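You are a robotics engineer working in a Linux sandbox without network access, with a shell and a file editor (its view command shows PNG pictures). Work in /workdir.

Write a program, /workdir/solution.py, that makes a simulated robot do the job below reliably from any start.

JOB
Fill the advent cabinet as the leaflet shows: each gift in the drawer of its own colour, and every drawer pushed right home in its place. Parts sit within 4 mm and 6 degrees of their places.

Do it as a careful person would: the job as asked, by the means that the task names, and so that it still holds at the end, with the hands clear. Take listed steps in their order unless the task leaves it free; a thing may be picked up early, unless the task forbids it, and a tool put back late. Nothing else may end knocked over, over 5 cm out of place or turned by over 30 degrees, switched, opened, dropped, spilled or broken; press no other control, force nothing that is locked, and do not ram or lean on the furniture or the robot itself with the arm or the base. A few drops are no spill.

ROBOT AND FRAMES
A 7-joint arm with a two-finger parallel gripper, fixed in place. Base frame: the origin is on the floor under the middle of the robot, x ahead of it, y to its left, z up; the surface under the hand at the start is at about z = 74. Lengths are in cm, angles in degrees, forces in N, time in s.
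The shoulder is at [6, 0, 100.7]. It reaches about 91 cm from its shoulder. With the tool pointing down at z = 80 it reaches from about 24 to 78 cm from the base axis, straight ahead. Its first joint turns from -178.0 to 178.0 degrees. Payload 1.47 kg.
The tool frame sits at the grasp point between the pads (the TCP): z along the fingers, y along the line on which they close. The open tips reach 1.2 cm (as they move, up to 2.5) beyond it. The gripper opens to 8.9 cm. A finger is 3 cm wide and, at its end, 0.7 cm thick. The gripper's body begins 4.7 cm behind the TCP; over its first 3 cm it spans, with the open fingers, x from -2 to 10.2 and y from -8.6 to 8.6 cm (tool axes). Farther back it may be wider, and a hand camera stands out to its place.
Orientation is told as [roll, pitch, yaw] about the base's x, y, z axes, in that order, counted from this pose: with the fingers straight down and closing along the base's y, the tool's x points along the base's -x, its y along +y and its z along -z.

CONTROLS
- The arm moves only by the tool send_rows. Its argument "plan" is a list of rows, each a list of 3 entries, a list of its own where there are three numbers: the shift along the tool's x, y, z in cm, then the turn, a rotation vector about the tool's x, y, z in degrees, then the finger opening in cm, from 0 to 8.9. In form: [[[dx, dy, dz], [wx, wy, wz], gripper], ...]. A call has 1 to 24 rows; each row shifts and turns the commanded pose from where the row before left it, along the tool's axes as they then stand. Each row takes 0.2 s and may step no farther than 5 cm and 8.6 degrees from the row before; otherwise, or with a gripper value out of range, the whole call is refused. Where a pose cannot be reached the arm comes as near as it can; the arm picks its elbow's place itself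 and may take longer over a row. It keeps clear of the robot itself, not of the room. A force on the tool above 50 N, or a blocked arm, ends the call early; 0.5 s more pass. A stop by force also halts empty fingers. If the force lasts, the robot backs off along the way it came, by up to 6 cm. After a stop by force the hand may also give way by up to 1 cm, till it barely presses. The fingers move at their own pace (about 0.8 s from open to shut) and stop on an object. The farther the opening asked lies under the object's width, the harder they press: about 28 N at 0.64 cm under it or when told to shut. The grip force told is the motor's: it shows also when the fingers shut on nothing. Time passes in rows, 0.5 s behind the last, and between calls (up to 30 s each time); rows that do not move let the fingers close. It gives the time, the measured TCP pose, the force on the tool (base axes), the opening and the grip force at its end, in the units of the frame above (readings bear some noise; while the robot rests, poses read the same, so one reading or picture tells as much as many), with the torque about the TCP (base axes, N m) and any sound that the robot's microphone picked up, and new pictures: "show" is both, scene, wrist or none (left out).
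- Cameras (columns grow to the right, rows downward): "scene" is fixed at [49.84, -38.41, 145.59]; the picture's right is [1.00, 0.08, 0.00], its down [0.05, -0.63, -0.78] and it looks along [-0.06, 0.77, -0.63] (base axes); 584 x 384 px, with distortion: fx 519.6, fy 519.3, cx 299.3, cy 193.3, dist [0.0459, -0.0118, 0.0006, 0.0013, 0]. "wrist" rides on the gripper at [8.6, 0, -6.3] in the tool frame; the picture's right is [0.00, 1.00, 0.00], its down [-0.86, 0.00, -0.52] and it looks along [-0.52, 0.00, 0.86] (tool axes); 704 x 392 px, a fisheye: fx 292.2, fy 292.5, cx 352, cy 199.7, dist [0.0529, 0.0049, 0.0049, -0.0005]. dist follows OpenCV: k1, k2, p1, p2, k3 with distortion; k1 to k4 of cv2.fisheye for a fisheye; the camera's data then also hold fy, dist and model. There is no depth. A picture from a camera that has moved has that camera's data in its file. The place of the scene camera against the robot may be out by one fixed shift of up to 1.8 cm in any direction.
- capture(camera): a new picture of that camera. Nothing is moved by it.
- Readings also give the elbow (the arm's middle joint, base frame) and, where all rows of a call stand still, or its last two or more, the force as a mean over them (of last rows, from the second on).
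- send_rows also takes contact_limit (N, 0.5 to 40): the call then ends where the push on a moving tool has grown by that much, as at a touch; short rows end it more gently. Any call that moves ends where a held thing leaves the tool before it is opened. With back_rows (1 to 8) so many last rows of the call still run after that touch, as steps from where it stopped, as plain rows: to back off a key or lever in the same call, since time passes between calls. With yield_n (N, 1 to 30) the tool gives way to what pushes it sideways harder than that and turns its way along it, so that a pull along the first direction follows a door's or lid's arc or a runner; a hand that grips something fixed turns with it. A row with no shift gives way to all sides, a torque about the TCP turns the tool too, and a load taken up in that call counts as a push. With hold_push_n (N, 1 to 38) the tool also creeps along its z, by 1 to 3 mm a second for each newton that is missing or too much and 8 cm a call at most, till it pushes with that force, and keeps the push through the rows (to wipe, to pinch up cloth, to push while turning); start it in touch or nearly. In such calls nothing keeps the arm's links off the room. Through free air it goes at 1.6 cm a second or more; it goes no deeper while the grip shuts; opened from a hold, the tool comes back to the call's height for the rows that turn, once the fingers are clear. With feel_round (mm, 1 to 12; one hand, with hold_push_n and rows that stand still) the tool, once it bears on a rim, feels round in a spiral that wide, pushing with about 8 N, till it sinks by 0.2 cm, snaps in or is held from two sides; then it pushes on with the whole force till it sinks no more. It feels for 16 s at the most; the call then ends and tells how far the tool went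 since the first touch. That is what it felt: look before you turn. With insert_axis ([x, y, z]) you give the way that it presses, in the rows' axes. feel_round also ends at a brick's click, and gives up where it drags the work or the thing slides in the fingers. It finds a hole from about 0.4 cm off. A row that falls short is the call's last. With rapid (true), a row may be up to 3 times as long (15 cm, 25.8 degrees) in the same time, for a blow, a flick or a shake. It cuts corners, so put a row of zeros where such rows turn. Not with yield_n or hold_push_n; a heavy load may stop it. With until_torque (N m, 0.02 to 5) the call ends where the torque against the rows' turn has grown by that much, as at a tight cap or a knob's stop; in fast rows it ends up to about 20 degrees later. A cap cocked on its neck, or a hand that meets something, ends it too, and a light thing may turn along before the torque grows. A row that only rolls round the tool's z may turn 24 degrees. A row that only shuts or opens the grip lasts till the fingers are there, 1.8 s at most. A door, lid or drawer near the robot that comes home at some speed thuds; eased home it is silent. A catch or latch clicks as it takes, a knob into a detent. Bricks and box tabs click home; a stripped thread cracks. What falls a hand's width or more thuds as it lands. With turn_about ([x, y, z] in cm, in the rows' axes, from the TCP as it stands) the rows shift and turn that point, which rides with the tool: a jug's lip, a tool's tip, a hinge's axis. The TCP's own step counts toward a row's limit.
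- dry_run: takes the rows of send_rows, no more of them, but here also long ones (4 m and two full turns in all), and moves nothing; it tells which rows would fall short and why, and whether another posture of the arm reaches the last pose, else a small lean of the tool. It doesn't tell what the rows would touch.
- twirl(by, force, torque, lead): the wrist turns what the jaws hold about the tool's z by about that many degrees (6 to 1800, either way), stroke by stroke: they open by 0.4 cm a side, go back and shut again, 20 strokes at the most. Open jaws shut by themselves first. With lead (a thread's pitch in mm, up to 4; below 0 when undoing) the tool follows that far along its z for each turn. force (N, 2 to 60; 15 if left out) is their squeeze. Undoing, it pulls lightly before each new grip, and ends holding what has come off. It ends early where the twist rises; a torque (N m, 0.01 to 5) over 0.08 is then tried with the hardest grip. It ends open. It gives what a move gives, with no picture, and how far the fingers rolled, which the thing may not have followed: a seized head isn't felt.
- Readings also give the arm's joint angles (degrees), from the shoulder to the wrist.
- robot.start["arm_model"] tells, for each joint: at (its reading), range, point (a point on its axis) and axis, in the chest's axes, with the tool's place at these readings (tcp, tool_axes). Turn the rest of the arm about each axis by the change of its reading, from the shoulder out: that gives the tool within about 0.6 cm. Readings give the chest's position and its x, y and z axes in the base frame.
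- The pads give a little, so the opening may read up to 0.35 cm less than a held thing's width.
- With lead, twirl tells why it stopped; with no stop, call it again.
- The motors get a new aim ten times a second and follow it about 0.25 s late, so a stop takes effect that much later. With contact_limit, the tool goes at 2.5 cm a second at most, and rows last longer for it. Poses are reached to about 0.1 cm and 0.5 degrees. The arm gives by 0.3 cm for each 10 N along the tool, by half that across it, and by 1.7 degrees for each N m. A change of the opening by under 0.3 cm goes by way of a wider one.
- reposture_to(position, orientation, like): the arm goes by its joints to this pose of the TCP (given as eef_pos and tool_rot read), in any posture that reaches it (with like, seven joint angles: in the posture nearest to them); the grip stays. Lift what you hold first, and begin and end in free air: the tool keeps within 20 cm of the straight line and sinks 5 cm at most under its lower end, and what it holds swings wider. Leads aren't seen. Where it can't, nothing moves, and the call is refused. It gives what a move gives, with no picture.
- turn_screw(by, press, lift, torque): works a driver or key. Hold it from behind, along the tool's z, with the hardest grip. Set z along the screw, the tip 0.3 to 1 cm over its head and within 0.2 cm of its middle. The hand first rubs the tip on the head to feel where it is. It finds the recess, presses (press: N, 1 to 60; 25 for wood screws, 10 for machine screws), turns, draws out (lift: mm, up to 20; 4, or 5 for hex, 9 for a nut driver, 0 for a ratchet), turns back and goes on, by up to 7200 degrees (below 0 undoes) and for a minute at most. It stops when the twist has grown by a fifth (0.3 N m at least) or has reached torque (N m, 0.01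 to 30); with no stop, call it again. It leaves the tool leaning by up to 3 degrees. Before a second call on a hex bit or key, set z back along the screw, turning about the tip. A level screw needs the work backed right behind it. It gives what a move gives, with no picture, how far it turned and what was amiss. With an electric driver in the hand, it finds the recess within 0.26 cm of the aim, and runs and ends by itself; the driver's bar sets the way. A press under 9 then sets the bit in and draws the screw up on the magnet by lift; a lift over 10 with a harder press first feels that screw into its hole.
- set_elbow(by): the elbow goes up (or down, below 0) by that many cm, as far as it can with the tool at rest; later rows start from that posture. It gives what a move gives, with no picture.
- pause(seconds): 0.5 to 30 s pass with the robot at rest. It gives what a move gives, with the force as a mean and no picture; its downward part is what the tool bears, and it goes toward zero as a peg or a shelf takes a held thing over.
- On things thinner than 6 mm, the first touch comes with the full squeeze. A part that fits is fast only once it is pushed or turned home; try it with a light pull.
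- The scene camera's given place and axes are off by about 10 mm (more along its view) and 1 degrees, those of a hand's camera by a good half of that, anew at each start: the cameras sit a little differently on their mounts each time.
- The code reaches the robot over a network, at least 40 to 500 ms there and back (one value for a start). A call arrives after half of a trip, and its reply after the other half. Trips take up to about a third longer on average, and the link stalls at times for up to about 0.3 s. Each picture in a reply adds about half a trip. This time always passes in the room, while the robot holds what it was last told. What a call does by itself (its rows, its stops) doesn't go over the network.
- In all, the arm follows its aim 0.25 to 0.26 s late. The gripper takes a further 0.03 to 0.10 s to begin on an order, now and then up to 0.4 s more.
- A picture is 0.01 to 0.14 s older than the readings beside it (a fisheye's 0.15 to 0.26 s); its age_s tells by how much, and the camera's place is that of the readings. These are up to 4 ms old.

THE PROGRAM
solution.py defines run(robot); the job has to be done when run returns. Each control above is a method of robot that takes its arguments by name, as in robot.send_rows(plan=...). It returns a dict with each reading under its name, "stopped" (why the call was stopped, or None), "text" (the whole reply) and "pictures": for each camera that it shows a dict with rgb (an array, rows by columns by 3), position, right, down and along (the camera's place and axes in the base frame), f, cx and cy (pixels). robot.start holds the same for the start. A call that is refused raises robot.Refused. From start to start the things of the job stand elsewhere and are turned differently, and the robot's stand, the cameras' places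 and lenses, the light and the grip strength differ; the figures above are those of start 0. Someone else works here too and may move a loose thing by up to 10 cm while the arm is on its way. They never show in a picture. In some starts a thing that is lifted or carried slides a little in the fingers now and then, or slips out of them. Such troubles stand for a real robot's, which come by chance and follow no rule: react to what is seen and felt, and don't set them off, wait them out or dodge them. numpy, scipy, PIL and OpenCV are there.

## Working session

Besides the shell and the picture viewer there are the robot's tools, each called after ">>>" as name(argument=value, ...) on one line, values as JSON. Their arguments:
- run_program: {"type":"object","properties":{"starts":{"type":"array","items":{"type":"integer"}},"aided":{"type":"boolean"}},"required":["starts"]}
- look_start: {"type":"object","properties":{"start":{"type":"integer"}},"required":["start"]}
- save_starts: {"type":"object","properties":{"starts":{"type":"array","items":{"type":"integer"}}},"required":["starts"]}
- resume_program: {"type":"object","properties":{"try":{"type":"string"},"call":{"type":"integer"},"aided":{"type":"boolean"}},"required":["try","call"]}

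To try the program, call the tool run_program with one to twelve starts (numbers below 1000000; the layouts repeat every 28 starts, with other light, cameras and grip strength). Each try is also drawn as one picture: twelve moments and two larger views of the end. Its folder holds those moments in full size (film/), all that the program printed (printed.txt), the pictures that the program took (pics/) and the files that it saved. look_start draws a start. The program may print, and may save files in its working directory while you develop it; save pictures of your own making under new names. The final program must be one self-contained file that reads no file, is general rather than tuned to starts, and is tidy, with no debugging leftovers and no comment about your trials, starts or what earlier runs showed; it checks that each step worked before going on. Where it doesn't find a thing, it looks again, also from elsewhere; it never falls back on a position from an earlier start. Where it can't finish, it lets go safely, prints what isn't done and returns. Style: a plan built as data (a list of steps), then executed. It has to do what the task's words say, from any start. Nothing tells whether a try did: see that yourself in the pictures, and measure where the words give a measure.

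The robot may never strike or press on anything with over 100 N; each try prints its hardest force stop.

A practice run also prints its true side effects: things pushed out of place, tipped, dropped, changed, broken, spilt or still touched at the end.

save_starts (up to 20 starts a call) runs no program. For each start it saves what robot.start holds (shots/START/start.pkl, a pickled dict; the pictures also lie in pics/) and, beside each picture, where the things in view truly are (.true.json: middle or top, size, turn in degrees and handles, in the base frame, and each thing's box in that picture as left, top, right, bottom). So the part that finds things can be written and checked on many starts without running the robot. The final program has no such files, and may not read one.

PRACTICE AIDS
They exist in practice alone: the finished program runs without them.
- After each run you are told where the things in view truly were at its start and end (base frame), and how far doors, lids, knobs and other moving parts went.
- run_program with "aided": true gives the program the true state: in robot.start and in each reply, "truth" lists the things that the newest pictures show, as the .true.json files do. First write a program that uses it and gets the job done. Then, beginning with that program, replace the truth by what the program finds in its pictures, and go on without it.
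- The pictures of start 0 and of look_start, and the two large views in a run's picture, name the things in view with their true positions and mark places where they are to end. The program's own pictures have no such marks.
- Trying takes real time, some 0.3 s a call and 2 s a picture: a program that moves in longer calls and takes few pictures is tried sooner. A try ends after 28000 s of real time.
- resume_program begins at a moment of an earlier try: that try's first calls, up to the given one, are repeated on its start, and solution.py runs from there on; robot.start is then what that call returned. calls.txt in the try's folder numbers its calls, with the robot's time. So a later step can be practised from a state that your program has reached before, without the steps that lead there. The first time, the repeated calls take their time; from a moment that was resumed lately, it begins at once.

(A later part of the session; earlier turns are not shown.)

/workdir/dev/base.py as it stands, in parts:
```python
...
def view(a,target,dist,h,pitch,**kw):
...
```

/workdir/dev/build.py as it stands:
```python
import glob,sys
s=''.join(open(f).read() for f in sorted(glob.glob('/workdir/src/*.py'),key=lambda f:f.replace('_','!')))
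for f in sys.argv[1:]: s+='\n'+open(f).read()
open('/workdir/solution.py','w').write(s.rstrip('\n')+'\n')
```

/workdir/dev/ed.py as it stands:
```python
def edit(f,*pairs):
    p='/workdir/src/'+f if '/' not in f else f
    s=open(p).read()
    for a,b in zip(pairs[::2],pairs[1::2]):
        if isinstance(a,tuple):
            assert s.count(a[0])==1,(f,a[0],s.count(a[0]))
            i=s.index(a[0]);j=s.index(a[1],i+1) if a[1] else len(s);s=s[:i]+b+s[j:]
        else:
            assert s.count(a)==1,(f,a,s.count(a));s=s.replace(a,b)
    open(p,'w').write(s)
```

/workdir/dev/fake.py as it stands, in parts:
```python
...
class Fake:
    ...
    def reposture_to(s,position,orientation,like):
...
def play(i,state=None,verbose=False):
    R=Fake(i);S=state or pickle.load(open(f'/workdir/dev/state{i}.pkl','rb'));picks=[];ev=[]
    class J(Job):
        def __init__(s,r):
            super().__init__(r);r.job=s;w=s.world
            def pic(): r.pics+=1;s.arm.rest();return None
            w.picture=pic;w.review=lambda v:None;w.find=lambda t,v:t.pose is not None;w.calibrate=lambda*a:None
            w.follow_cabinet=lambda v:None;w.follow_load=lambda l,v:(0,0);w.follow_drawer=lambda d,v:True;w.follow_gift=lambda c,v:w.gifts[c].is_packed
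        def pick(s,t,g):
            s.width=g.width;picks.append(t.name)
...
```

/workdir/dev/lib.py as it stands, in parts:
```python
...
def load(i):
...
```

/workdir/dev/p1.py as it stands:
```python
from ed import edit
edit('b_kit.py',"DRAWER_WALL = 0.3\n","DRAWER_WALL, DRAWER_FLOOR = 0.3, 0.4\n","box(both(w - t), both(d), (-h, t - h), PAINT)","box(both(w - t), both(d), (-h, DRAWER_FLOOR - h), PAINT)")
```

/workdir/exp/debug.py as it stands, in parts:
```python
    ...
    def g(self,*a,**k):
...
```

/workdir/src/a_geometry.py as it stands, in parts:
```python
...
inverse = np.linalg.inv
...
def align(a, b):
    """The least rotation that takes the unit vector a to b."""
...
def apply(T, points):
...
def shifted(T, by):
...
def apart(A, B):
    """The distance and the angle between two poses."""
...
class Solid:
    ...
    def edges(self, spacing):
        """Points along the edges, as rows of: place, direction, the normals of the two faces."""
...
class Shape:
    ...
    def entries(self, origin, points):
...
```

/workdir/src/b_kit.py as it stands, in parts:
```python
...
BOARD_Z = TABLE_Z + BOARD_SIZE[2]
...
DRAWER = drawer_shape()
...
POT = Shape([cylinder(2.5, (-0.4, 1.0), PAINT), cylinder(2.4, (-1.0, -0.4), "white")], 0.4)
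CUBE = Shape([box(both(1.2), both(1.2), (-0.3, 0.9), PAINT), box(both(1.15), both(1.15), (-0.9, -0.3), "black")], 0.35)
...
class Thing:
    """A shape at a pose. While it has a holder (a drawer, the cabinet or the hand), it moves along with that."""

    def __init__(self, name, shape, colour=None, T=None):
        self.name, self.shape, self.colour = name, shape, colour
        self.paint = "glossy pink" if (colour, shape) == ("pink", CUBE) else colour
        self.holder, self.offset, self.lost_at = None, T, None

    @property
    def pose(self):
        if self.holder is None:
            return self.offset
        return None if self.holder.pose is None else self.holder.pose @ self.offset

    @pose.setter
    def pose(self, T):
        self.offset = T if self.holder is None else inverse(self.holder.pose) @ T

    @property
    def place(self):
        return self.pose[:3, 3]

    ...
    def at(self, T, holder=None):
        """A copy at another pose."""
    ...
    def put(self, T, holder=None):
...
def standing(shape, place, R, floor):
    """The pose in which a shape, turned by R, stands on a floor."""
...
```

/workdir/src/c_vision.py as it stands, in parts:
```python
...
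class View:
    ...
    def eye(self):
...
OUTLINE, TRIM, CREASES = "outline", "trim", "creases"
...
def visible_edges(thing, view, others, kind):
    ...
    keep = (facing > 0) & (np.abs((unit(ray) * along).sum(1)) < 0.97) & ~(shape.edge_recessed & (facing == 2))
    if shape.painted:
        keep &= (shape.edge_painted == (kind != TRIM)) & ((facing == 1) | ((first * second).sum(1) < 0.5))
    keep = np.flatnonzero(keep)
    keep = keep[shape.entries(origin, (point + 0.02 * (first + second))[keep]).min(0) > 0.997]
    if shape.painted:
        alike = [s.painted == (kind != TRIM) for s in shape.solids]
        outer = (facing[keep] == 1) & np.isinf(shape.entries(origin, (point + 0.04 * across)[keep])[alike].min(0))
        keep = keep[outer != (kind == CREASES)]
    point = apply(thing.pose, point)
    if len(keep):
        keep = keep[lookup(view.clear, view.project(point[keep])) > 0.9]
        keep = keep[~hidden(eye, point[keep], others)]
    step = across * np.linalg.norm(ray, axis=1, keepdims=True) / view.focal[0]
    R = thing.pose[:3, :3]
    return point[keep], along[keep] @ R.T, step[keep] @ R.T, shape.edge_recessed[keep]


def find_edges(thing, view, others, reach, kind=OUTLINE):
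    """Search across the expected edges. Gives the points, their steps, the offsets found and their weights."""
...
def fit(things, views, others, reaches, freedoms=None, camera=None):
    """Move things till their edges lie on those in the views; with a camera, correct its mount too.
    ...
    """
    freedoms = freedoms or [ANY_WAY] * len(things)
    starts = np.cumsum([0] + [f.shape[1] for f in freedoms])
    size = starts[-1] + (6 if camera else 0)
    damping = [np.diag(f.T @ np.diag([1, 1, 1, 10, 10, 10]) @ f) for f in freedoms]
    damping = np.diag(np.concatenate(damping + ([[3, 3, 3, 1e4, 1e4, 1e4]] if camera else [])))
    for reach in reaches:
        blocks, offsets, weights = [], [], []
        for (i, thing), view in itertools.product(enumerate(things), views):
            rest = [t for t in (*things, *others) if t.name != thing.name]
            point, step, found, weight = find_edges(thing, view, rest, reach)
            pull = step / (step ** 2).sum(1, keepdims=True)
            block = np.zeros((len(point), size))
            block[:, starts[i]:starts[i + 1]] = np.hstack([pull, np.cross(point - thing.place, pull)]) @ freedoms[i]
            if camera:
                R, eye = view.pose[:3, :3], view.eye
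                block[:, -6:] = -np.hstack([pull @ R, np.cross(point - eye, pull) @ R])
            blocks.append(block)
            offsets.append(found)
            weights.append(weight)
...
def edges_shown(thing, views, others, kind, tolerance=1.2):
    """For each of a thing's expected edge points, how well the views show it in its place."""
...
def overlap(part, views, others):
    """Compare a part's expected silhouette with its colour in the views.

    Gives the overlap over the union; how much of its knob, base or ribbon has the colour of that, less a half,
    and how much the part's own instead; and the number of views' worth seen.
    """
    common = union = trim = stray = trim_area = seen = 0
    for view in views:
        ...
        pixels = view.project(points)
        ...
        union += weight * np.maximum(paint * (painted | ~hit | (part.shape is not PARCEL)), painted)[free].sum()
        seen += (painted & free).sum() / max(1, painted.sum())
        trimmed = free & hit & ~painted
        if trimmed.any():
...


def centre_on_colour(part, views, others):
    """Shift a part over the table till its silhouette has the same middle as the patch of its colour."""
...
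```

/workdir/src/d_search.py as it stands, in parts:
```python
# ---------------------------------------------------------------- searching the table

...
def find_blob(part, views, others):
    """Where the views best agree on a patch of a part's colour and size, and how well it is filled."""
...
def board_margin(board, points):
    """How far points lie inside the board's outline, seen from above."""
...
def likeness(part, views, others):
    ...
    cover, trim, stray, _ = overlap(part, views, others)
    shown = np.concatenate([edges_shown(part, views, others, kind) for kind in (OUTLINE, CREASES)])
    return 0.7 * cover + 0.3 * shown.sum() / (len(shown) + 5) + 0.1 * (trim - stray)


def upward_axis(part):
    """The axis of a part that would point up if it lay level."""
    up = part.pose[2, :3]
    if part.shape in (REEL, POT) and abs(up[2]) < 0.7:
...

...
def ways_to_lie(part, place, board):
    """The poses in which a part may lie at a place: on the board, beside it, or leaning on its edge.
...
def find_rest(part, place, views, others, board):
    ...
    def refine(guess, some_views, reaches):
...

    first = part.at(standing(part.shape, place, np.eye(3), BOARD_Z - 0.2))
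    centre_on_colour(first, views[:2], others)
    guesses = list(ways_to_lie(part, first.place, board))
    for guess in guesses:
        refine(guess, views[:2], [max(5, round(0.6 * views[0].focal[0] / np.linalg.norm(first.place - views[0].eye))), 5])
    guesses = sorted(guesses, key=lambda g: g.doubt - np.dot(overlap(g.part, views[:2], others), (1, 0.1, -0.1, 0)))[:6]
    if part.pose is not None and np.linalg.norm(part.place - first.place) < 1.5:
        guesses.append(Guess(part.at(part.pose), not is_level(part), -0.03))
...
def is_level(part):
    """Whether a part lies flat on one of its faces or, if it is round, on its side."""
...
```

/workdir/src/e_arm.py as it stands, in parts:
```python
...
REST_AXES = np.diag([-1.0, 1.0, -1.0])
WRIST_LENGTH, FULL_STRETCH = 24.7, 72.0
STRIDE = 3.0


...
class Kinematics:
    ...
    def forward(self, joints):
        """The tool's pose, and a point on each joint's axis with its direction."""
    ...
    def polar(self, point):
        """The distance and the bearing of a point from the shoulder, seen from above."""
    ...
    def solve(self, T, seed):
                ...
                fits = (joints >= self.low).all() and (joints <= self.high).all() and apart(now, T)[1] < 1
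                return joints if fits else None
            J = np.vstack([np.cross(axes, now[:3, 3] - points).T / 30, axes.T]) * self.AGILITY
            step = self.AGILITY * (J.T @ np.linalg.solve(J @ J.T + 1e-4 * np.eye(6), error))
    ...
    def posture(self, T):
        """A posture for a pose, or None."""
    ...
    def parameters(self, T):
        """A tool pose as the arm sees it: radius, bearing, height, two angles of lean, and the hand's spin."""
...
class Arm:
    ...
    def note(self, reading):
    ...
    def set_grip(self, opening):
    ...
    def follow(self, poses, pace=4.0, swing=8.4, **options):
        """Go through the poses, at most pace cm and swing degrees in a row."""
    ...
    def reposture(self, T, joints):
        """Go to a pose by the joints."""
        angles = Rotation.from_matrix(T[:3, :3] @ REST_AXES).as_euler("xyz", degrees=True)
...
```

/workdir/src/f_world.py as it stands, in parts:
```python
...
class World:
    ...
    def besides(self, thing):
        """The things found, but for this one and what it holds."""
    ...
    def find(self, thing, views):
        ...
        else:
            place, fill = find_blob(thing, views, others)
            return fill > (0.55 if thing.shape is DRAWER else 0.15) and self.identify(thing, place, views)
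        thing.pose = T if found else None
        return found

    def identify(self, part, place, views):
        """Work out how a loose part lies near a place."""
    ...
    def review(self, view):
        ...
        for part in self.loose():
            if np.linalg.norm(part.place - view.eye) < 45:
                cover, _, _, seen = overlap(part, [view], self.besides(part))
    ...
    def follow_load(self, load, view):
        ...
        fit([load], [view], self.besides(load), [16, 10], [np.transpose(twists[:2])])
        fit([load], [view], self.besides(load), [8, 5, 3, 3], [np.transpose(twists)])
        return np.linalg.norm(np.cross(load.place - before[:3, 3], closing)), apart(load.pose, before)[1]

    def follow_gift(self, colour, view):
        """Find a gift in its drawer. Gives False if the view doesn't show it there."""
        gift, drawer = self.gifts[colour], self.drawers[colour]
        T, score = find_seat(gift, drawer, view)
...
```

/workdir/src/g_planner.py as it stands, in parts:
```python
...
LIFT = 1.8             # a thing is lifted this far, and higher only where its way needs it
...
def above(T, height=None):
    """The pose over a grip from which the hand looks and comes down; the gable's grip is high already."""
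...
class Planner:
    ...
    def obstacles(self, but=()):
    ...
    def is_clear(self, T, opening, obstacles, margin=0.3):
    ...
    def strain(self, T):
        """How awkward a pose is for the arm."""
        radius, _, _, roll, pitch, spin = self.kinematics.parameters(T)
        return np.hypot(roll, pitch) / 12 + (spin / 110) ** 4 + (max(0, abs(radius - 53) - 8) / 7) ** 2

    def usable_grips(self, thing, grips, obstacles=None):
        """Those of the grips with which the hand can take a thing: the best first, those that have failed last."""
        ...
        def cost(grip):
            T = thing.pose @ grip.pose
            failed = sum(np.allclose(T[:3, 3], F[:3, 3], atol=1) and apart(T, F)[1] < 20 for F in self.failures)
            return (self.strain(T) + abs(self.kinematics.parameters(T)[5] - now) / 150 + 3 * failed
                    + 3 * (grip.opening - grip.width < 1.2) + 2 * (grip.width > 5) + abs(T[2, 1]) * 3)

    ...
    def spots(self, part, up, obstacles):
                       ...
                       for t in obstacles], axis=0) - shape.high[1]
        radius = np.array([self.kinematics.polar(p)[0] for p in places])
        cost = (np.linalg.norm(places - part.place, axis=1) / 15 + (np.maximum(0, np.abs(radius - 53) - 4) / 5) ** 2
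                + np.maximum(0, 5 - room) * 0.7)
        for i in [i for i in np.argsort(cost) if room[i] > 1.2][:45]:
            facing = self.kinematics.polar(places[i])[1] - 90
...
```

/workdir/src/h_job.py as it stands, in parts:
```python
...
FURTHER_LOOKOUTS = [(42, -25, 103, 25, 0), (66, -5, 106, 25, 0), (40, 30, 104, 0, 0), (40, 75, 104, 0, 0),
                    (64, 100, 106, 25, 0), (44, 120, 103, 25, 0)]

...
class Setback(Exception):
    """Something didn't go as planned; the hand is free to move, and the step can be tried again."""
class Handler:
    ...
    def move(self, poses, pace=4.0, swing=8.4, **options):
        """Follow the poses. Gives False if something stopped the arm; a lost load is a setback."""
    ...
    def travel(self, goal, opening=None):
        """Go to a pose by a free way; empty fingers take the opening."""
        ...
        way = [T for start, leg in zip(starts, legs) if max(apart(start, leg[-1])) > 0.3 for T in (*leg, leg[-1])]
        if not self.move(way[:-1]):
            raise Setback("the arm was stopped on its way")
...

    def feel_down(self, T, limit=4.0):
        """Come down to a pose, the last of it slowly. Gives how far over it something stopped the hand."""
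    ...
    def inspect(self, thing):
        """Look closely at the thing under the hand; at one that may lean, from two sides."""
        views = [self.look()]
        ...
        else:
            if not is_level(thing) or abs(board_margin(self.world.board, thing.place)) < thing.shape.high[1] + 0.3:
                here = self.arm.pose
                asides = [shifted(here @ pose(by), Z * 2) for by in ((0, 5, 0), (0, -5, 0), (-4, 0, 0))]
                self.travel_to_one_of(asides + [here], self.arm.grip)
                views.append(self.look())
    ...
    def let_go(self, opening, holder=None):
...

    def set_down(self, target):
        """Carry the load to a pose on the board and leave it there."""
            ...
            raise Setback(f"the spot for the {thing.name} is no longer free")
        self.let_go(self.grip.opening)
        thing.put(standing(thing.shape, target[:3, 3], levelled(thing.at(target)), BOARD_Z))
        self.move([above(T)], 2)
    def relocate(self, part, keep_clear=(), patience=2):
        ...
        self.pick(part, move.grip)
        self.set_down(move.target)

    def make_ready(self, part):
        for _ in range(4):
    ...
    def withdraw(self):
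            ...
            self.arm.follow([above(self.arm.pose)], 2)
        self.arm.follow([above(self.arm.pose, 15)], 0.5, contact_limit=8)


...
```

View /tmp/v.png

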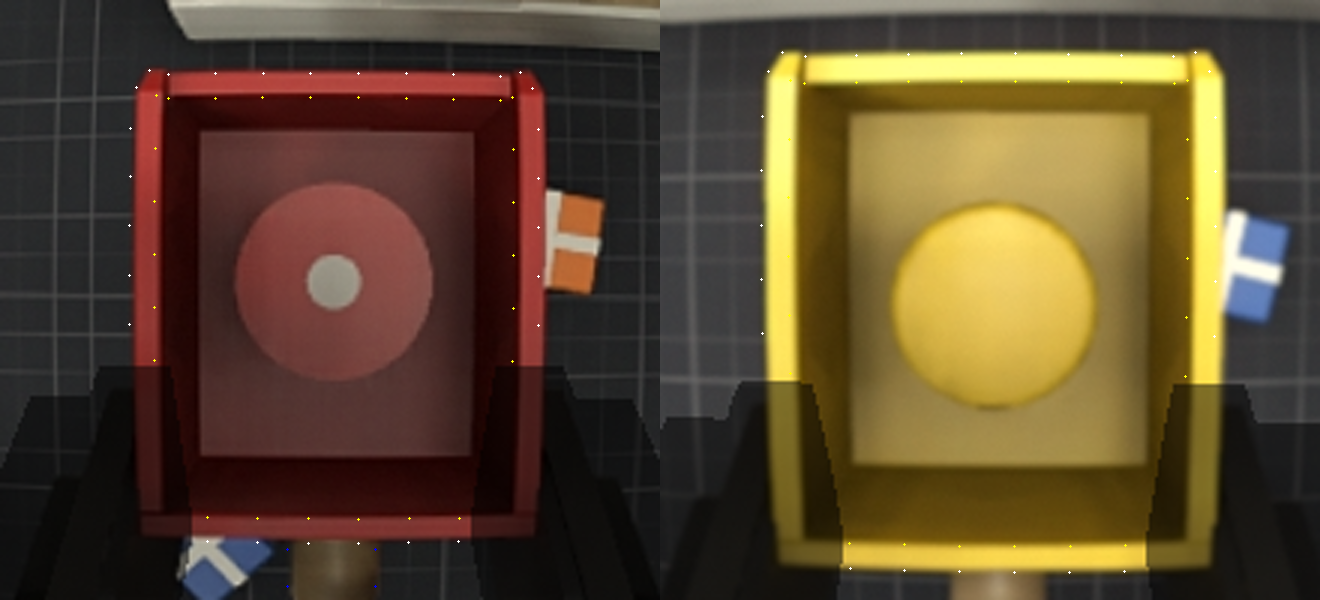

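```bash
cd /workdir/dev && cp -r ../src /tmp/src_bak2 && cat > /tmp/e1.py <<'E'
import sys;sys.path.insert(0,'/workdir/dev')
from ed import edit
edit('b_kit.py','''    @property
    def is_packed(self):''','''    @property
    def is_base_up(self):
        return self.shape in (POT, CUBE) and self.tilt > 135

    @property
    def is_packed(self):''')
edit('c_vision.py',
'''        keep = keep[outer != (kind == CREASES)]
''','''        keep = keep[outer != (kind == CREASES)]
        if thing.is_base_up:
            keep = keep[np.take(alike, shape.entries(origin, (point - 0.15 * across)[keep]).argmin(0))]
''',
'''        for (i, thing), view in itertools.product(enumerate(things), views):
            rest = [t for t in (*things, *others) if t.name != thing.name]
            point, step, found, weight = find_edges(thing, view, rest, reach)
''','''        for (i, thing), view, kind in itertools.product(enumerate(things), views, (OUTLINE, TRIM)):
            if kind == TRIM and not thing.is_base_up:
                continue
            rest = [t for t in (*things, *others) if t.name != thing.name]
            point, step, found, weight = find_edges(thing, view, rest, reach, kind)
''',
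'seen += (painted & free).sum() / max(1, painted.sum())','seen += (painted & free).sum() / max(40, painted.sum())')
edit('d_search.py',
'''    shown = np.concatenate([edges_shown(part, views, others, kind) for kind in (OUTLINE, CREASES)])
    return 0.7 * cover + 0.3 * shown.sum() / (len(shown) + 5) + 0.1 * (trim - stray)
''','''    kinds, share = ((OUTLINE, TRIM), 0.5) if part.is_base_up else ((OUTLINE, CREASES), 0.3)
    shown = np.concatenate([edges_shown(part, views, others, kind) for kind in kinds])
    return (1 - share) * cover + share * shown.sum() / (len(shown) + 5) + 0.1 * (trim - stray)
''',
('''    first = part.at(standing(part.shape, place, np.eye(3), BOARD_Z - 0.2))''','''    for guess in guesses:
        refine(guess, views[:2]'''),
'''    guesses = []
    for up in (Z, -Z) if part.shape in (POT, CUBE) else (Z,):
        first = part.at(standing(part.shape, place, align(up, Z), BOARD_Z - 0.2))
        centre_on_colour(first, views[:2], others)
        guesses += [g for g in ways_to_lie(part, first.place, board) if g.part.is_base_up == first.is_base_up]
''',
'''    if part.pose is not None and np.linalg.norm(part.place - first.place) < 1.5:''',
'''    if part.pose is not None and np.linalg.norm(part.place - guesses[0].part.place) < 1.5:''')
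edit('f_world.py',
'''            place, fill = find_blob(thing, views, others)
            return fill > (0.55 if thing.shape is DRAWER else 0.15) and self.identify(thing, place, views)
''','''            place, fill = find_blob(thing, views, others)
            places = [place] if fill > (0.4 if thing.shape is DRAWER else 0.08) else []
            if thing.pose is not None and not (places and np.linalg.norm(place - thing.place[:2]) < 0.5):
                places.append(thing.place)
            return any(self.identify(thing, place, views) for place in places)
''',
'''        fit([load], [view], self.besides(load), [8, 5, 3, 3], [np.transpose(twists)])
''','''        fit([load], [view], self.besides(load), [8, 5, 3, 3], [np.transpose(twists)])
        if apart(load.pose, before)[1] < 6:
            # Seen from above, so small a turn can't be told from rounded edges.
            load.pose = pose(load.place, before[:3, :3])
            fit([load], [view], self.besides(load), [4, 3], [np.transpose(twists[:3])])
''')
E
python /tmp/e1.py && OMP_NUM_THREADS=1 timeout 400 python t16.py 017_start10 'teal gift' '[55,56,58,59,60,61,64,69,range(56,62)]' 16 | head -20
```

```text
[55] blob [-1.7 -0.2] 0.08 at truth: 0.30 [-0.01  0.07 -0.  ] 180 180 [0.18 0.37 0.   1.  ] find False
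[56] blob [ -89.2 -104.7] 0.00 at truth: 0.25 [-0.19  0.03 -0.  ] 180 180 [0.   0.45 0.   0.45] find False
[58] blob [-0.7 -1.7] 0.13 at truth: 0.42 [-0.05  0.13 -0.  ] 180 180 [0.29 0.27 0.   1.  ] find True
[59] blob [-2.2 -0.2] 0.26 at truth: 0.53 [-0.02  0.08 -0.  ] 180 180 [0.42 0.18 0.   1.  ] find True
[60] blob [-1.7  0.3] 0.16 at truth: 0.39 [ 0.06  0.04 -0.  ] 180 180 [0.24 0.23 0.   1.  ] find False
[61] blob [ -89.2 -104.7] 0.00 at truth: 0.32 [ 0.04  0.06 -0.  ] 180 180 [0.   0.42 0.   0.17] find False
[64] blob [-0.7 -1.7] 0.17 at truth: 0.44 [-0.03  0.1  -0.  ] 180 180 [0.35 0.26 0.   1.  ] find True
[69] blob [-2.2  0.3] 0.29 at truth: 0.49 [ 0.08  0.09 -0.  ] 180 180 [0.35 0.12 0.   1.  ] find True
range(56, 62) blob [-1.7 -0.2] 0.06 at truth: 0.43 [-0.09  0.09 -0.  ] 180 180 [0.24 0.38 0.   3.4 ] find False
```

View /tmp/v.png

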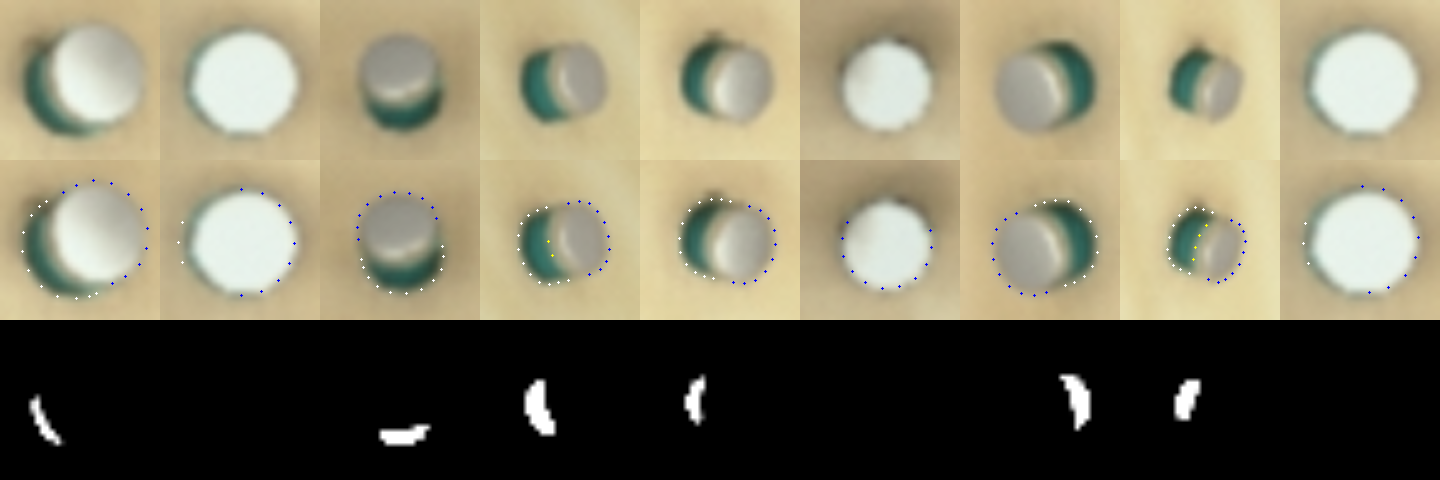

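```bash
cd /workdir/dev && grep -n "edge_support" ../src/*.py ../exp/debug.py fake.py t13.py | cut -c1-160; cat fake.py; sed -n '/FURTHER/,/Not done/p' ../runs/017_start3/printed.txt | head -5; grep -n -A14 "out of" ../runs/017_start3/printed.txt | cut -c1-220 | head -70
```

```text
../src/c_vision.py:251:def edge_support(thing, views, others, kind=OUTLINE, tolerance=1.2):
../src/d_search.py:68:    return max(((edge_support(o, views, others), o.pose) for o in options), key=lambda o: o[0])
../src/f_world.py:90:        if edge_support(cabinet, [view], self.known(), tolerance=2) < 0.55:
../exp/debug.py:38:        d=inverse(b)@w.cabinet.pose;D('cab',d[:2,3],'%.2f'%heading(d[:3,0]),'sup %.2f'%edge_support(w.cabinet,[v],w.known(),tolerance=2))
"""Kinematic stand-in: the world model is the truth; tests reach, grips, routes and the plan's logic."""
from lib import *
import traceback
class Fake:
    class Refused(Exception): pass
    def __init__(s,i):
        s.start=pickle.load(open(f'/workdir/shots/{i}/start.pkl','rb'));s.K=Kinematics(s.start);s.T=toolof(s.start);s.q=np.array(s.start['joint angles'],float)
        s.op=8.9;s.t=0;s.calls=0;s.pics=0;s.job=None;s.worst=[]
    def reading(s,stopped=None):
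        s.calls+=1;s.t+=0.8
        return {'t':s.t,'eef_pos':s.T[:3,3],'tool_rot':Rotation.from_matrix(s.T[:3,:3]@R0).as_euler('xyz',degrees=True),'opening':s.op,'joint angles':s.q.copy(),'stopped':stopped,'wrist_force':[0,0,0]}
    def ik(s):
        q=s.K.solve(s.T,s.q)
        if q is None: q=s.K.posture(s.T)
        if q is None: s.worst.append(s.K.parameters(s.T).round())
        else: s.q=q
    def send_rows(s,plan,show=None,contact_limit=None,hold_push_n=None):
        assert 1<=len(plan)<=24
        for d,w,g in plan:
            assert np.linalg.norm(d)<=5 and np.linalg.norm(w)<=8.6
            s.T=s.T@pose(d,from_rotvec(w));s.t+=max(.2,np.linalg.norm(d)/2.5 if contact_limit else 0);s.ik()
        if g==0: s.op=s.job.width
        else: s.op=g
        return s.reading()
    def reposture_to(s,position,orientation,like):
        s.q=np.array(like);s.T=pose(position,Rotation.from_euler('xyz',orientation,degrees=True).as_matrix()@R0);s.t+=1.5;s.rep=getattr(s,'rep',0)+1;return s.reading()
def play(i,state=None,verbose=False):
    R=Fake(i);S=state or pickle.load(open(f'/workdir/dev/state{i}.pkl','rb'));picks=[];ev=[]
    class J(Job):
        def __init__(s,r):
            super().__init__(r);r.job=s;w=s.world
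            def pic(): r.pics+=1;s.arm.rest();return None
            w.picture=pic;w.review=lambda v:None;w.find=lambda t,v:t.pose is not None;w.calibrate=lambda*a:None
            w.follow_cabinet=lambda v:None;w.follow_load=lambda l,v:(0,0);w.follow_drawer=lambda d,v:True;w.follow_gift=lambda c,v:w.gifts[c].is_packed
        def pick(s,t,g):
            s.width=g.width;picks.append(t.name)
            if verbose: print('   pick',t.name,s.kinematics.parameters(t.pose@g.pose).round(),'t %.0f'%R.t)
            super().pick(t,g)
        def travel(s,goal,opening=None):
            try: super().travel(goal,opening)
            except Setback:
                K=s.kinematics;P=s.planner;ob=P.obstacles([s.load] if s.load else []);op=s.grip.width if s.load else opening
                m='      noway %s -> %s load %s post %s touch %s %s'%(K.parameters(s.arm.pose).round(),K.parameters(goal).round(),s.load and s.load.name,K.posture(goal),[t.name for t in P.touched([P.hand_at(goal,max(op,s.arm.opening))],ob,.1)],[f.name for f in traceback.extract_stack()[-4:-1]])
                if not said: print(m);said.append(m)
                raise
        def reach_for(s,t,choose):
            try: return super().reach_for(t,choose)
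            except Setback as e:
                if not said and 'gripped' in str(e):
                    P=s.planner;said.append(1)
                    print('      nogrip',t.name,np.round(s.kinematics.polar(t.place)),'z %.1f tilt %.0f margin %.1f'%(t.place[2],t.tilt,board_margin(s.world.board,t.place)),'leaf',apply(inverse(s.world.leaflet.pose),t.place),'cab',apply(inverse(s.world.cabinet.pose),t.place),[len(list(P.usable_grips(t,loose_grips(t),ob))) for ob in ([],[s.world.leaflet],[s.world.cabinet],None)])
                raise
    said=[]
    def survey(s):
        f=s.lookout(*LOOKOUTS[0]);s.arm.reposture(f,s.kinematics.posture(f))
        for v in s.views_from(LOOKOUTS): pass
        for t in s.world.things: t.pose=S[t.name]
    G=globals();import lib
    oj,os_=lib.Job,lib.Job.survey;lib.Job.survey=survey
    lib.Job=J;lib.print=lambda m:(ev.append(m),verbose and print(m))
    t0=time.process_time()
    try: lib.run(R)
    except Exception: traceback.print_exc()
    finally: lib.Job=oj;oj.survey=os_
    extra=Counter(picks);extra.subtract({n:1 for n in SHAPES if ' ' in n})
    print(i,ev[-1][:150],'| t %.0f calls %d pics %d rep %d cpu %.0f'%(R.t,R.calls,R.pics,getattr(R,'rep',0),time.process_time()-t0),'short',len(R.worst),R.worst[:1],'extra',sum(v for v in extra.values() if v>0),dict(Counter(e.strip() for e in ev if e[0]==' ')),flush=True)
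    return R
if __name__=='__main__':
    for i in eval(sys.argv[1]): play(i,verbose=len(sys.argv)>2)
134:    [55 c357] t857  [('out of reach', "row 9 (row 9: the arm would meet the robot's body; short by 1.7 cm and 2.0 degre")] F [ 0.   0.  -0.3] q [ 32.  16.  92. 149. -89.  70. 143.] travel
135-  the arm was stopped on its way
136:    [55 c358] t858  [('out of reach', "row 1 (row 1: the arm would meet the robot's body; short by 2.0 cm and 0.0 degre")] F [-0.2  0.1  0.2] q [ 28.  17.  96. 149. -88.  70. 142.] travel
137-  the arm was stopped on its way
138:    [55 c359] t859  [('out of reach', "row 1 (row 1: the arm would meet the robot's body; short by 2.5 cm and 0.0 degre")] F [ 0.3 -1.2 -0.4] q [ 28.  17.  96. 149. -88.  70. 142.] travel
139-  the arm was stopped on its way
140:    [55 c360] t861  [('out of reach', "row 1 (row 1: the arm would meet the robot's body; short by 2.4 cm and 0.0 degre")] F [-0.2  0.7 -0.3] q [ 28.  17.  96. 149. -88.  70. 142.] travel
141-  the arm was stopped on its way
142:    [55 c361] t862  [('out of reach', "row 1 (row 1: the arm would meet the robot's body; short by 2.4 cm and 0.0 degre")] F [-0.2  0.6  1.2] q [ 28.  17.  96. 149. -88.  70. 142.] travel
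143-  the arm was stopped on its way
144:    [55 c362] t863  [('out of reach', "row 1 (row 1: the arm would meet the robot's body; short by 2.6 cm and 0.0 degre")] F [-0.1  0.7  0.3] q [ 28.  17.  96. 149. -88.  70. 142.] travel
145-  the arm was stopped on its way
146:    [55 c363] t864  [('out of reach', "row 1 (row 1: the arm would meet the robot's body; short by 2.5 cm and 0.0 degre")] F [-1.2 -0.3 -0.3] q [ 28.  17.  96. 149. -88.  70. 142.] travel
147-  the arm was stopped on its way
148:    [55 c364] t865  [('out of reach', "row 1 (row 1: the arm would meet the robot's body; short by 2.5 cm and 0.0 degre")] F [-0.5 -0.3 -0.2] q [ 28.  17.  96. 149. -88.  70. 142.] travel
149-  the arm was stopped on its way
150:    [55 c365] t866  [('out of reach', "row 1 (row 1: the arm would meet the robot's body; short by 2.3 cm and 0.0 degre")] F [ 0.2 -0.4 -0.3] q [ 28.  17.  96. 149. -88.  70. 142.] travel
151-  the arm was stopped on its way
152:    [55 c366] t868  [('out of reach', "row 1 (row 1: the arm would meet the robot's body; short by 2.4 cm and 0.0 degre")] F [-0.7 -0.1  0.7] q [ 28.  17.  96. 149. -88.  70. 142.] travel
153-  the arm was stopped on its way
154:    [55 c367] t869  [('out of reach', "row 1 (row 1: the arm would meet the robot's body; short by 2.5 cm and 0.0 degre")] F [-1.2 -0.1  0.3] q [ 28.  17.  96. 149. -88.  70. 142.] travel
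155-  the arm was stopped on its way
156:    [55 c368] t870  [('out of reach', "row 1 (row 1: the arm would meet the robot's body; short by 2.6 cm and 0.0 degre")] F [ 0.4  0.4 -0.5] q [ 28.  17.  96. 149. -88.  70. 142.] travel
157-  the arm was stopped on its way
158:    [55 c369] t872  [('out of reach', "row 1 (row 1: the arm would meet the robot's body; short by 2.5 cm and 0.0 degre")] F [ 0.2 -0.5  0.1] q [ 28.  17.  96. 149. -88.  70. 142.] travel
159-  the arm was stopped on its way
160:    [55 c370] t873  [('out of reach', "row 1 (row 1: the arm would meet the robot's body; short by 2.5 cm and 0.0 degre")] F [0.1 0.3 0.1] q [ 28.  17.  96. 149. -88.  70. 142.] travel
161-  the arm was stopped on its way
162:    [55 c371] t874  [('out of reach', "row 1 (row 1: the arm would meet the robot's body; short by 2.5 cm and 0.0 degre")] F [-0.1 -0.2 -0.2] q [ 28.  17.  96. 149. -88.  70. 142.] travel
163-  the arm was stopped on its way
164:    [55 c372] t876  [('out of reach', "row 1 (row 1: the arm would meet the robot's body; short by 2.5 cm and 0.0 degre")] F [-0.7  0.1 -0.4] q [ 28.  17.  96. 149. -88.  70. 142.] travel
165-  the arm was stopped on its way
166:    [55 c373] t877  [('out of reach', "row 1 (row 1: the arm would meet the robot's body; short by 2.5 cm and 0.0 degre")] F [0.4 0.4 0.5] q [ 28.  17.  96. 149. -88.  70. 142.] travel
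167-  the arm was stopped on its way
168:    [55 c374] t878  [('out of reach', "row 1 (row 1: the arm would meet the robot's body; short by 2.5 cm and 0.0 degre")] F [0.2 0.4 0.4] q [ 28.  17.  96. 149. -88.  70. 142.] travel
169-  the arm was stopped on its way
170:    [55 c375] t880  [('out of reach', "row 1 (row 1: the arm would meet the robot's body; short by 2.5 cm and 0.0 degre")] F [ 0.9 -1.3 -0.4] q [ 28.  17.  96. 149. -88.  70. 142.] travel
171-  the arm was stopped on its way
172:    [55 c376] t881  [('out of reach', "row 1 (row 1: the arm would meet the robot's body; short by 2.5 cm and 0.0 degre")] F [-0.5 -0.1  0.4] q [ 28.  17.  96. 149. -88.  70. 142.] travel
173-  the arm was stopped on its way
174:    [55 c377] t882  [('out of reach', "row 1 (row 1: the arm would meet the robot's body; short by 2.4 cm and 0.0 degre")] F [-0.2 -0.3 -0.3] q [ 28.  17.  96. 149. -88.  70. 142.] travel
175-  the arm was stopped on its way
176:    [55 c378] t883  [('out of reach', "row 1 (row 1: the arm would meet the robot's body; short by 2.5 cm and 0.0 degre")] F [-0.8 -0.3  0.4] q [ 28.  17.  96. 149. -88.  70. 142.] travel
177-  the arm was stopped on its way
178:    [55 c379] t885  [('out of reach', "row 1 (row 1: the arm would meet the robot's body; short by 2.5 cm and 0.0 degre")] F [ 0.  -0.7 -0.1] q [ 28.  17.  96. 149. -88.  70. 142.] travel
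179-  the arm was stopped on its way
180:    [55 c380] t886  [('out of reach', "row 1 (row 1: the arm would meet the robot's body; short by 2.6 cm and 0.0 degre")] F [0.2 0.1 0. ] q [ 28.  17.  96. 149. -88.  70. 142.] travel
181-  the arm was stopped on its way
182:    [55 c381] t887  [('out of reach', "row 1 (row 1: the arm would meet the robot's body; short by 2.5 cm and 0.0 degre")] F [0.1 0.5 0. ] q [ 28.  17.  96. 149. -88.  70. 142.] travel
183-  the arm was stopped on its way
184:    [55 c382] t888  [('out of reach', "row 1 (row 1: the arm would meet the robot's body; short by 2.5 cm and 0.0 degre")] F [-0.3  0.6  0. ] q [ 28.  17.  96. 149. -88.  70. 142.] travel
185-  the arm was stopped on its way
186:    [55 c383] t890  [('out of reach', "row 1 (row 1: the arm would meet the robot's body; short by 2.5 cm and 0.0 degre")] F [-0.3  0.1 -0.2] q [ 28.  17.  96. 149. -88.  70. 142.] travel
187-  the arm was stopped on its way
188:    [55 c384] t891  [('out of reach', "row 1 (row 1: the arm would meet the robot's body; short by 2.5 cm and 0.0 degre")] F [0.  0.4 0.4] q [ 28.  17.  96. 149. -88.  70. 142.] travel
189-  the arm was stopped on its way
190:    [55 c385] t892  [('out of reach', "row 1 (row 1: the arm would meet the robot's body; short by 2.6 cm and 0.0 degre")] F [ 0.  -0.2  0.4] q [ 28.  17.  96. 149. -88.  70. 142.] travel
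191-  the arm was stopped on its way
192:    [55 c386] t894  [('out of reach', "row 1 (row 1: the arm would meet the robot's body; short by 2.6 cm and 0.0 degre")] F [0.5 0.3 0.3] q [ 28.  17.  96. 149. -88.  70. 142.] travel
193-  the arm was stopped on its way
194:    [55 c387] t895  [('out of reach', "row 1 (row 1: the arm would meet the robot's body; short by 2.4 cm and 0.0 degre")] F [0.2 0.4 1. ] q [ 28.  17.  96. 149. -88.  70. 142.] travel
195-  the arm was stopped on its way
196:    [55 c388] t896  [('out of reach', "row 1 (row 1: the arm would meet the robot's body; short by 0.5 cm and 0.0 degre")] F [0.  0.4 0.5] q [ 28.  17.  96. 149. -88.  70. 142.] run
197-Not done: put the teal gift into its drawer; centre the teal gift; slide the teal drawer into its cell; push the teal drawer home; put the orange gift into its drawer; centre the orange gift; slide the orange drawer 
198-    [55 c388] real 1222 cpu 158
```

```bash
cd /workdir/dev && cat > /tmp/e2.py <<'E'
import sys;sys.path.insert(0,'/workdir/dev')
from ed import edit
edit('c_vision.py',
('def edge_support(thing','# ------'),'''def edge_support(thing, views, others, kinds=(OUTLINE,), tolerance=1.2):
    """The share of a thing's expected edges that the views show in their place."""
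    shown = np.concatenate([edges_shown(thing, views, others, kind, tolerance) for kind in kinds])
    return shown.sum() / (len(shown) + 5)


''')
edit('d_search.py',
('''    kinds, share = ((OUTLINE''','''

def upward_axis'''),'''    if part.is_base_up:
        # Only a strip of its paint shows, and that lies in the shade.
        return 0.5 * np.sqrt(cover) + 0.5 * edge_support(part, views, others, (OUTLINE, TRIM)) + 0.3 * (trim - stray)
    return 0.7 * cover + 0.3 * edge_support(part, views, others, (OUTLINE, CREASES)) + 0.1 * (trim - stray)
''')
edit('f_world.py','''            if np.linalg.norm(part.place - view.eye) < 45:''','''            if np.linalg.norm(part.place - view.eye) < 45 and not part.is_base_up:''')
edit('e_arm.py',
'''STRIDE = 3.0
''','''MAST = np.array([-10.0, 16.0])   # where the robot's own mast stands
STRIDE = 3.0
''',
'''                return joints if fits else None
''','''                from_mast = np.linalg.norm(np.linspace(points[3], points[5], 6)[:, :2] - MAST, axis=1)
                return joints if fits and (from_mast > np.linspace(8.5, 12, 6)).all() else None
''',
('''        """Go to a pose by the joints."""''',None),'''        """Go to a pose by the joints. Gives False if the robot won't."""
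        angles = Rotation.from_matrix(T[:3, :3] @ REST_AXES).as_euler("xyz", degrees=True)
        try:
            self.note(self.robot.reposture_to(position=T[:3, 3].tolist(), orientation=angles.tolist(), like=joints.tolist()))
        except self.robot.Refused:
            return False
        return True

''')
edit('g_planner.py',
'''        return np.hypot(roll, pitch) / 12 + (spin / 110) ** 4 + (max(0, abs(radius - 53) - 8) / 7) ** 2
''','''        bearing = self.kinematics.polar(apply(T, (0, 0, -WRIST_LENGTH)))[1]
        return (np.hypot(roll, pitch) / 12 + (spin / 110) ** 4 + (max(0, abs(radius - 53) - 8) / 7) ** 2
                + max(0, bearing - 92) / 4)
''',
'''        radius = np.array([self.kinematics.polar(p)[0] for p in places])
''','''        radius, bearing = np.transpose([self.kinematics.polar(p) for p in places])
''',
'''                + np.maximum(0, 5 - room) * 0.7)''','''                + np.maximum(0, 5 - room) * 0.7 + np.maximum(0, bearing - 80) / 8)''')
edit('h_job.py',
'(64, 100, 106, 25, 0), (44, 120, 103, 25, 0)]','(64, 100, 106, 25, 0), (50, 100, 103, 25, 0)]',
('''        if not self.move(way[:-1]):''','''    def feel_down('''),'''        arrived = self.move(way[:-1])
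        if not arrived:
            reached = np.argmin([apart(T, arm.pose)[0] + apart(T, arm.pose)[1] / 3 for T in way])
            self.move([starts[0], *way[:reached]][::-1])
        if not self.load:
            if arrived and arm.grip != opening:
                arm.set_grip(opening)
            self.straighten()
        if not arrived:
            raise Setback("the arm was stopped on its way")

    def straighten(self):
        """Bring elbow and wrist back to their plain posture where they have wandered off; higher up if need be."""
        arm, here = self.arm, self.arm.pose
        for T, worth_it in ((here, 30), (shifted(here, Z * max(0, 102 - here[2, 3])), 70)):
            plain = self.kinematics.posture(T)
            if plain is None or plain[5] < 15 or np.abs(plain - arm.joints)[[2, 4]].max() < worth_it:
                break
            if T is not here:
                self.move([T])
            if all(self.planner.is_clear(self.kinematics.forward(joints)[0], arm.opening, self.planner.obstacles(), 1.5)
                   for joints in np.linspace(arm.joints, plain, 9)[1:-1]) and arm.reposture(T, plain):
                break
        if apart(arm.pose, here)[0] > 1:
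            self.move([here])

''',
'''            if not is_level(thing) or abs(board_margin(self.world.board, thing.place)) < thing.shape.high[1] + 0.3:
                here = self.arm.pose
                asides = [shifted(here @ pose(by), Z * 2) for by in ((0, 5, 0), (0, -5, 0), (-4, 0, 0))]
''','''            at_edge = abs(board_margin(self.world.board, thing.place)) < thing.shape.high[1] + 0.3
            if at_edge or thing.is_base_up or not is_level(thing):
                here = self.arm.pose
                asides = [shifted(here @ pose(by), Z * 2) for by in ((0, 6.5, 0), (0, -6.5, 0), (-5, 0, 0))]
''',
'"""Look closely at the thing under the hand; at one that may lean, from two sides."""','"""Look closely at the thing under the hand; from two sides where one view may mislead."""',
('''    def set_down(self, target):''','''        self.let_go(self.grip.opening)
        thing.put(standing'''),'''    def set_down(self, target, wary=True):
        """Carry the load to a pose on the board and leave it there; if wary, not where it touches down too early."""
        thing, heavy = self.load, self.load is self.world.cabinet
        T = self.aim = target @ inverse(thing.offset)
        self.travel(above(T, LIFT if heavy else LIFT + 2))
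        if self.feel_down(shifted(T, -0.1 * Z), 9.0 if heavy else 3.0) > 1.2 and wary and not heavy:
            self.move([above(T)], 1)
            raise Setback(f"the spot for the {thing.name} is no longer free")
        self.aim = None
''',
'''        self.set_down(move.target)

    def regroup''','''        self.set_down(move.target, wary=False)

    def regroup''',
'''        self.arm.follow([above(self.arm.pose, 15)], 0.5, contact_limit=8)
''','''        self.arm.follow([above(self.arm.pose, max(2, 98 - self.arm.pose[2, 3]))], 0.5, contact_limit=8)
''')
edit('g_planner.py',
'''            return (self.strain(T) + abs(self.kinematics.parameters(T)[5] - now) / 150 + 3 * failed
''','''            return (self.strain(T) + abs(self.kinematics.parameters(T)[5] - now) / 150 + 3 * self.failures_at(T)
''',
'''            failed = sum(np.allclose(T[:3, 3], F[:3, 3], atol=1) and apart(T, F)[1] < 20 for F in self.failures)
''','',
'''    def usable_grips(''','''    def failures_at(self, T):
        """How often things have gone wrong with the hand bound for about this pose."""
        return sum(np.allclose(T[:3, 3], F[:3, 3], atol=1) and apart(T, F)[1] < 20 for F in self.failures)

    def usable_grips(''',
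'''        for i in [i for i in np.argsort(cost) if room[i] > 1.2][:45]:''','''        for failure in self.failures:
            cost += 1.5 * (np.linalg.norm((places - failure[:3, 3])[:, :2], axis=1) < 5)
        for i in [i for i in np.argsort(cost) if room[i] > 1.2][:45]:''')
E
python /tmp/e2.py && OMP_NUM_THREADS=1 timeout 400 python t16.py 017_start10 'teal gift' '[55,56,58,59,60,61,64,69,range(56,62),[55,56]]' 16 | head -20; sed -n '/^\[*.*can.t be gripped/,+3p' ../runs/017_start10/printed.txt | head; grep -n -B12 -A8 "be gripped" ../runs/017_start10/printed.txt | cut -c1-170 | head -50
```

```text
[55] blob [-1.7 -0.2] 0.08 at truth: 0.50 [-0.01  0.07 -0.  ] 180 180 [0.18 0.37 0.   1.  ] find False
[56] blob [ -89.2 -104.7] 0.00 at truth: 0.34 [-0.19  0.03 -0.  ] 180 180 [0.   0.45 0.   0.45] find False
[58] blob [-0.7 -1.7] 0.13 at truth: 0.60 [-0.05  0.13 -0.  ] 180 180 [0.29 0.27 0.   1.  ] find True
[59] blob [-2.2 -0.2] 0.26 at truth: 0.68 [-0.02  0.08 -0.  ] 180 180 [0.42 0.18 0.   1.  ] find True
[60] blob [-1.7  0.3] 0.16 at truth: 0.56 [ 0.06  0.04 -0.  ] 180 180 [0.24 0.23 0.   1.  ] find True
[61] blob [ -89.2 -104.7] 0.00 at truth: 0.41 [ 0.04  0.06 -0.  ] 180 180 [0.   0.42 0.   0.17] find False
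[64] blob [-0.7 -1.7] 0.17 at truth: 0.62 [-0.03  0.1  -0.  ] 180 180 [0.35 0.26 0.   1.  ] find True
[69] blob [-2.2  0.3] 0.29 at truth: 0.64 [ 0.08  0.09 -0.  ] 180 180 [0.35 0.12 0.   1.  ] find True
range(56, 62) blob [-1.7 -0.2] 0.06 at truth: 0.63 [-0.09  0.09 -0.  ] 180 180 [0.24 0.38 0.   3.4 ] find False
[55, 56] blob [-1.7 -0.2] 0.04 at truth: 0.49 [-0.17  0.02 -0.  ] 180 180 [0.11 0.43 0.   1.38] find False
  the red drawer can't be gripped as it lies
centre the red gift
    [12 c59] picked red drawer op 4.81 of 4.80 [57. 59. 80. -0. -0. 40.]
    [12 c61] t169 row 11: touch  F [ 0.   0.1 -0.5] q  feel_down
1-find the things
2-    [5 c15] reposture
3-    [6 c16] cam [ 8.17 -0.21 -6.07] [-24.13 -24.04  88.07] missing [] odd [('green drawer', 11), ('blue drawer', 16), ('green gift', 90), ('yellow gift', 27)]
4-stand the cabinet on the board
5-put the red gift into its drawer
6-    [7 c25] picked red drawer op 5.61 of 5.60 [56. 54. 81. -0.  0. 81.]
7-    [7 c27] t94 row 12: touch  F [-0.1  0.8  0.9] q  feel_down
8-    [7 c29] set down [35.04 49.71 76.7 ]
9-    [7 c32] reposture
10-    [8 c38] picked red gift op 2.56 of 2.60 [46. 82. 79.  0.  0. 67.]
11-    [9 c41] load red gift 0.05 0.0 [-0.12  0.03  2.63]
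12-centre the red gift
13:  the red drawer can't be gripped as it lies
14-centre the red gift
15-    [12 c59] picked red drawer op 4.81 of 4.80 [57. 59. 80. -0. -0. 40.]
16-    [12 c61] t169 row 11: touch  F [ 0.   0.1 -0.5] q  feel_down
17-    [12 c63] set down [35.04 49.71 76.7 ]
18-    [13 c65] seat red gift [0.01 0.48] 0 sc 0.94
19-    [13 c68] t183 row 10: touch  F [-0.8  0.1 -0.3] q  feel_down
20-    [14 c73] seat red gift [-0.16  0.04] 0 sc 0.96
21-slide the red drawer into its cell
```

```bash
cd /workdir/dev && ls state*.pkl | tr '\n' ' '; (OMP_NUM_THREADS=1 timeout 560 python fake.py '[0,1,3,4,5,6]' > /tmp/f1.txt 2>&1 &) ; OMP_NUM_THREADS=1 timeout 560 python fake.py '[7,8,9,10,11,12]' > /tmp/f2.txt 2>&1; sleep 20; cut -c1-330 /tmp/f1.txt /tmp/f2.txt | head -40
```

```text
state0.pkl state1.pkl state10.pkl state11.pkl state12.pkl state2.pkl state3.pkl state4.pkl state5.pkl state6.pkl state7.pkl state8.pkl state9.pkl 0 The cabinet is filled. | t 921 calls 424 pics 70 rep 1 cpu 57 short 0 [] extra 10 {}
1 The cabinet is filled. | t 875 calls 408 pics 73 rep 1 cpu 44 short 0 [] extra 7 {}
3 The cabinet is filled. | t 961 calls 455 pics 74 rep 1 cpu 149 short 0 [] extra 13 {}
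4 The cabinet is filled. | t 837 calls 404 pics 71 rep 1 cpu 50 short 0 [] extra 8 {}
5 The cabinet is filled. | t 857 calls 409 pics 71 rep 1 cpu 47 short 0 [] extra 8 {}
7 The cabinet is filled. | t 904 calls 419 pics 70 rep 1 cpu 49 short 0 [] extra 9 {}
8 The cabinet is filled. | t 896 calls 421 pics 71 rep 1 cpu 43 short 0 [] extra 9 {}
9 The cabinet is filled. | t 801 calls 384 pics 69 rep 1 cpu 43 short 0 [] extra 6 {}
10 The cabinet is filled. | t 856 calls 401 pics 68 rep 1 cpu 37 short 0 [] extra 8 {}
11 The cabinet is filled. | t 903 calls 432 pics 73 rep 1 cpu 54 short 0 [] extra 11 {}
12 The cabinet is filled. | t 952 calls 447 pics 74 rep 1 cpu 118 short 0 [] extra 12 {}
```

```bash
cd /workdir/dev && cut -c1-330 /tmp/f1.txt | tail -1; (OMP_NUM_THREADS=1 timeout 560 python t13.py 'SS[:6]' > /tmp/f1.txt 2>&1 &) ; OMP_NUM_THREADS=1 timeout 560 python t13.py 'SS[6:]' > /tmp/f2.txt 2>&1; sleep 30; cut -c1-250 /tmp/f1.txt /tmp/f2.txt | head -40; cd .. && python dev/build.py exp/debug.py
```

```text
5 The cabinet is filled. | t 857 calls 409 pics 71 rep 1 cpu 47 short 0 [] extra 8 {}
0 43s blue drawer 12/12 [-0.1  0.2  0. ]; teal drawer 10/10 [-0.   0.1 -0. ]
1 31s green drawer 14/14 [ 0.  0. -0.]; red gift 26/27 [ 0. -0. -0.]
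3 39s teal drawer 14/14 [-0.   0.1 -0. ]; yellow gift 27/30 [-0.   0.1  0. ]; teal gift 90/91 [-0.  -0.   0.1]
4 44s pink drawer 16/17 [-0.1 -0.1  0.1]; green gift 26/28 [-0.  0.  0.]
5 38s blue drawer 9/9 [ 0. -0.  0.]
6 40s pink drawer 13/13 [-0.   0.1  0. ]; teal gift 26/29 [-0.  0.  0.]; orange gift 23/23 [ 0.1  0.  -0. ]
4 pics 77 rep 1 cpu 50 short 0 [] extra 12 {}
7 40s 
8 32s pink drawer 14/14 [-0.  0. -0.]; orange gift 20/20 [ 0.  -0.1  0. ]
9 44s blue drawer 12/12 [0.1 0.1 0. ]; orange gift 25/27 [ 0.1 -0.1 -0. ]
10 41s green drawer 11/11 [ 0.  0. -0.]; blue drawer 16/16 [-0. -0. -0.]; green gift 90/90 [ 0.1  0.  -0. ]; yellow gift 27/30 [-0.  0.  0.]
11 41s blue drawer 8/8 [-0.1  0.1 -0. ]; red gift 32/34 [ 0.  0. -0.]
12 41s green gift 18/26 [0.1 0.  0. ]; orange gift 90/90 [0.  0.  0.1]
```

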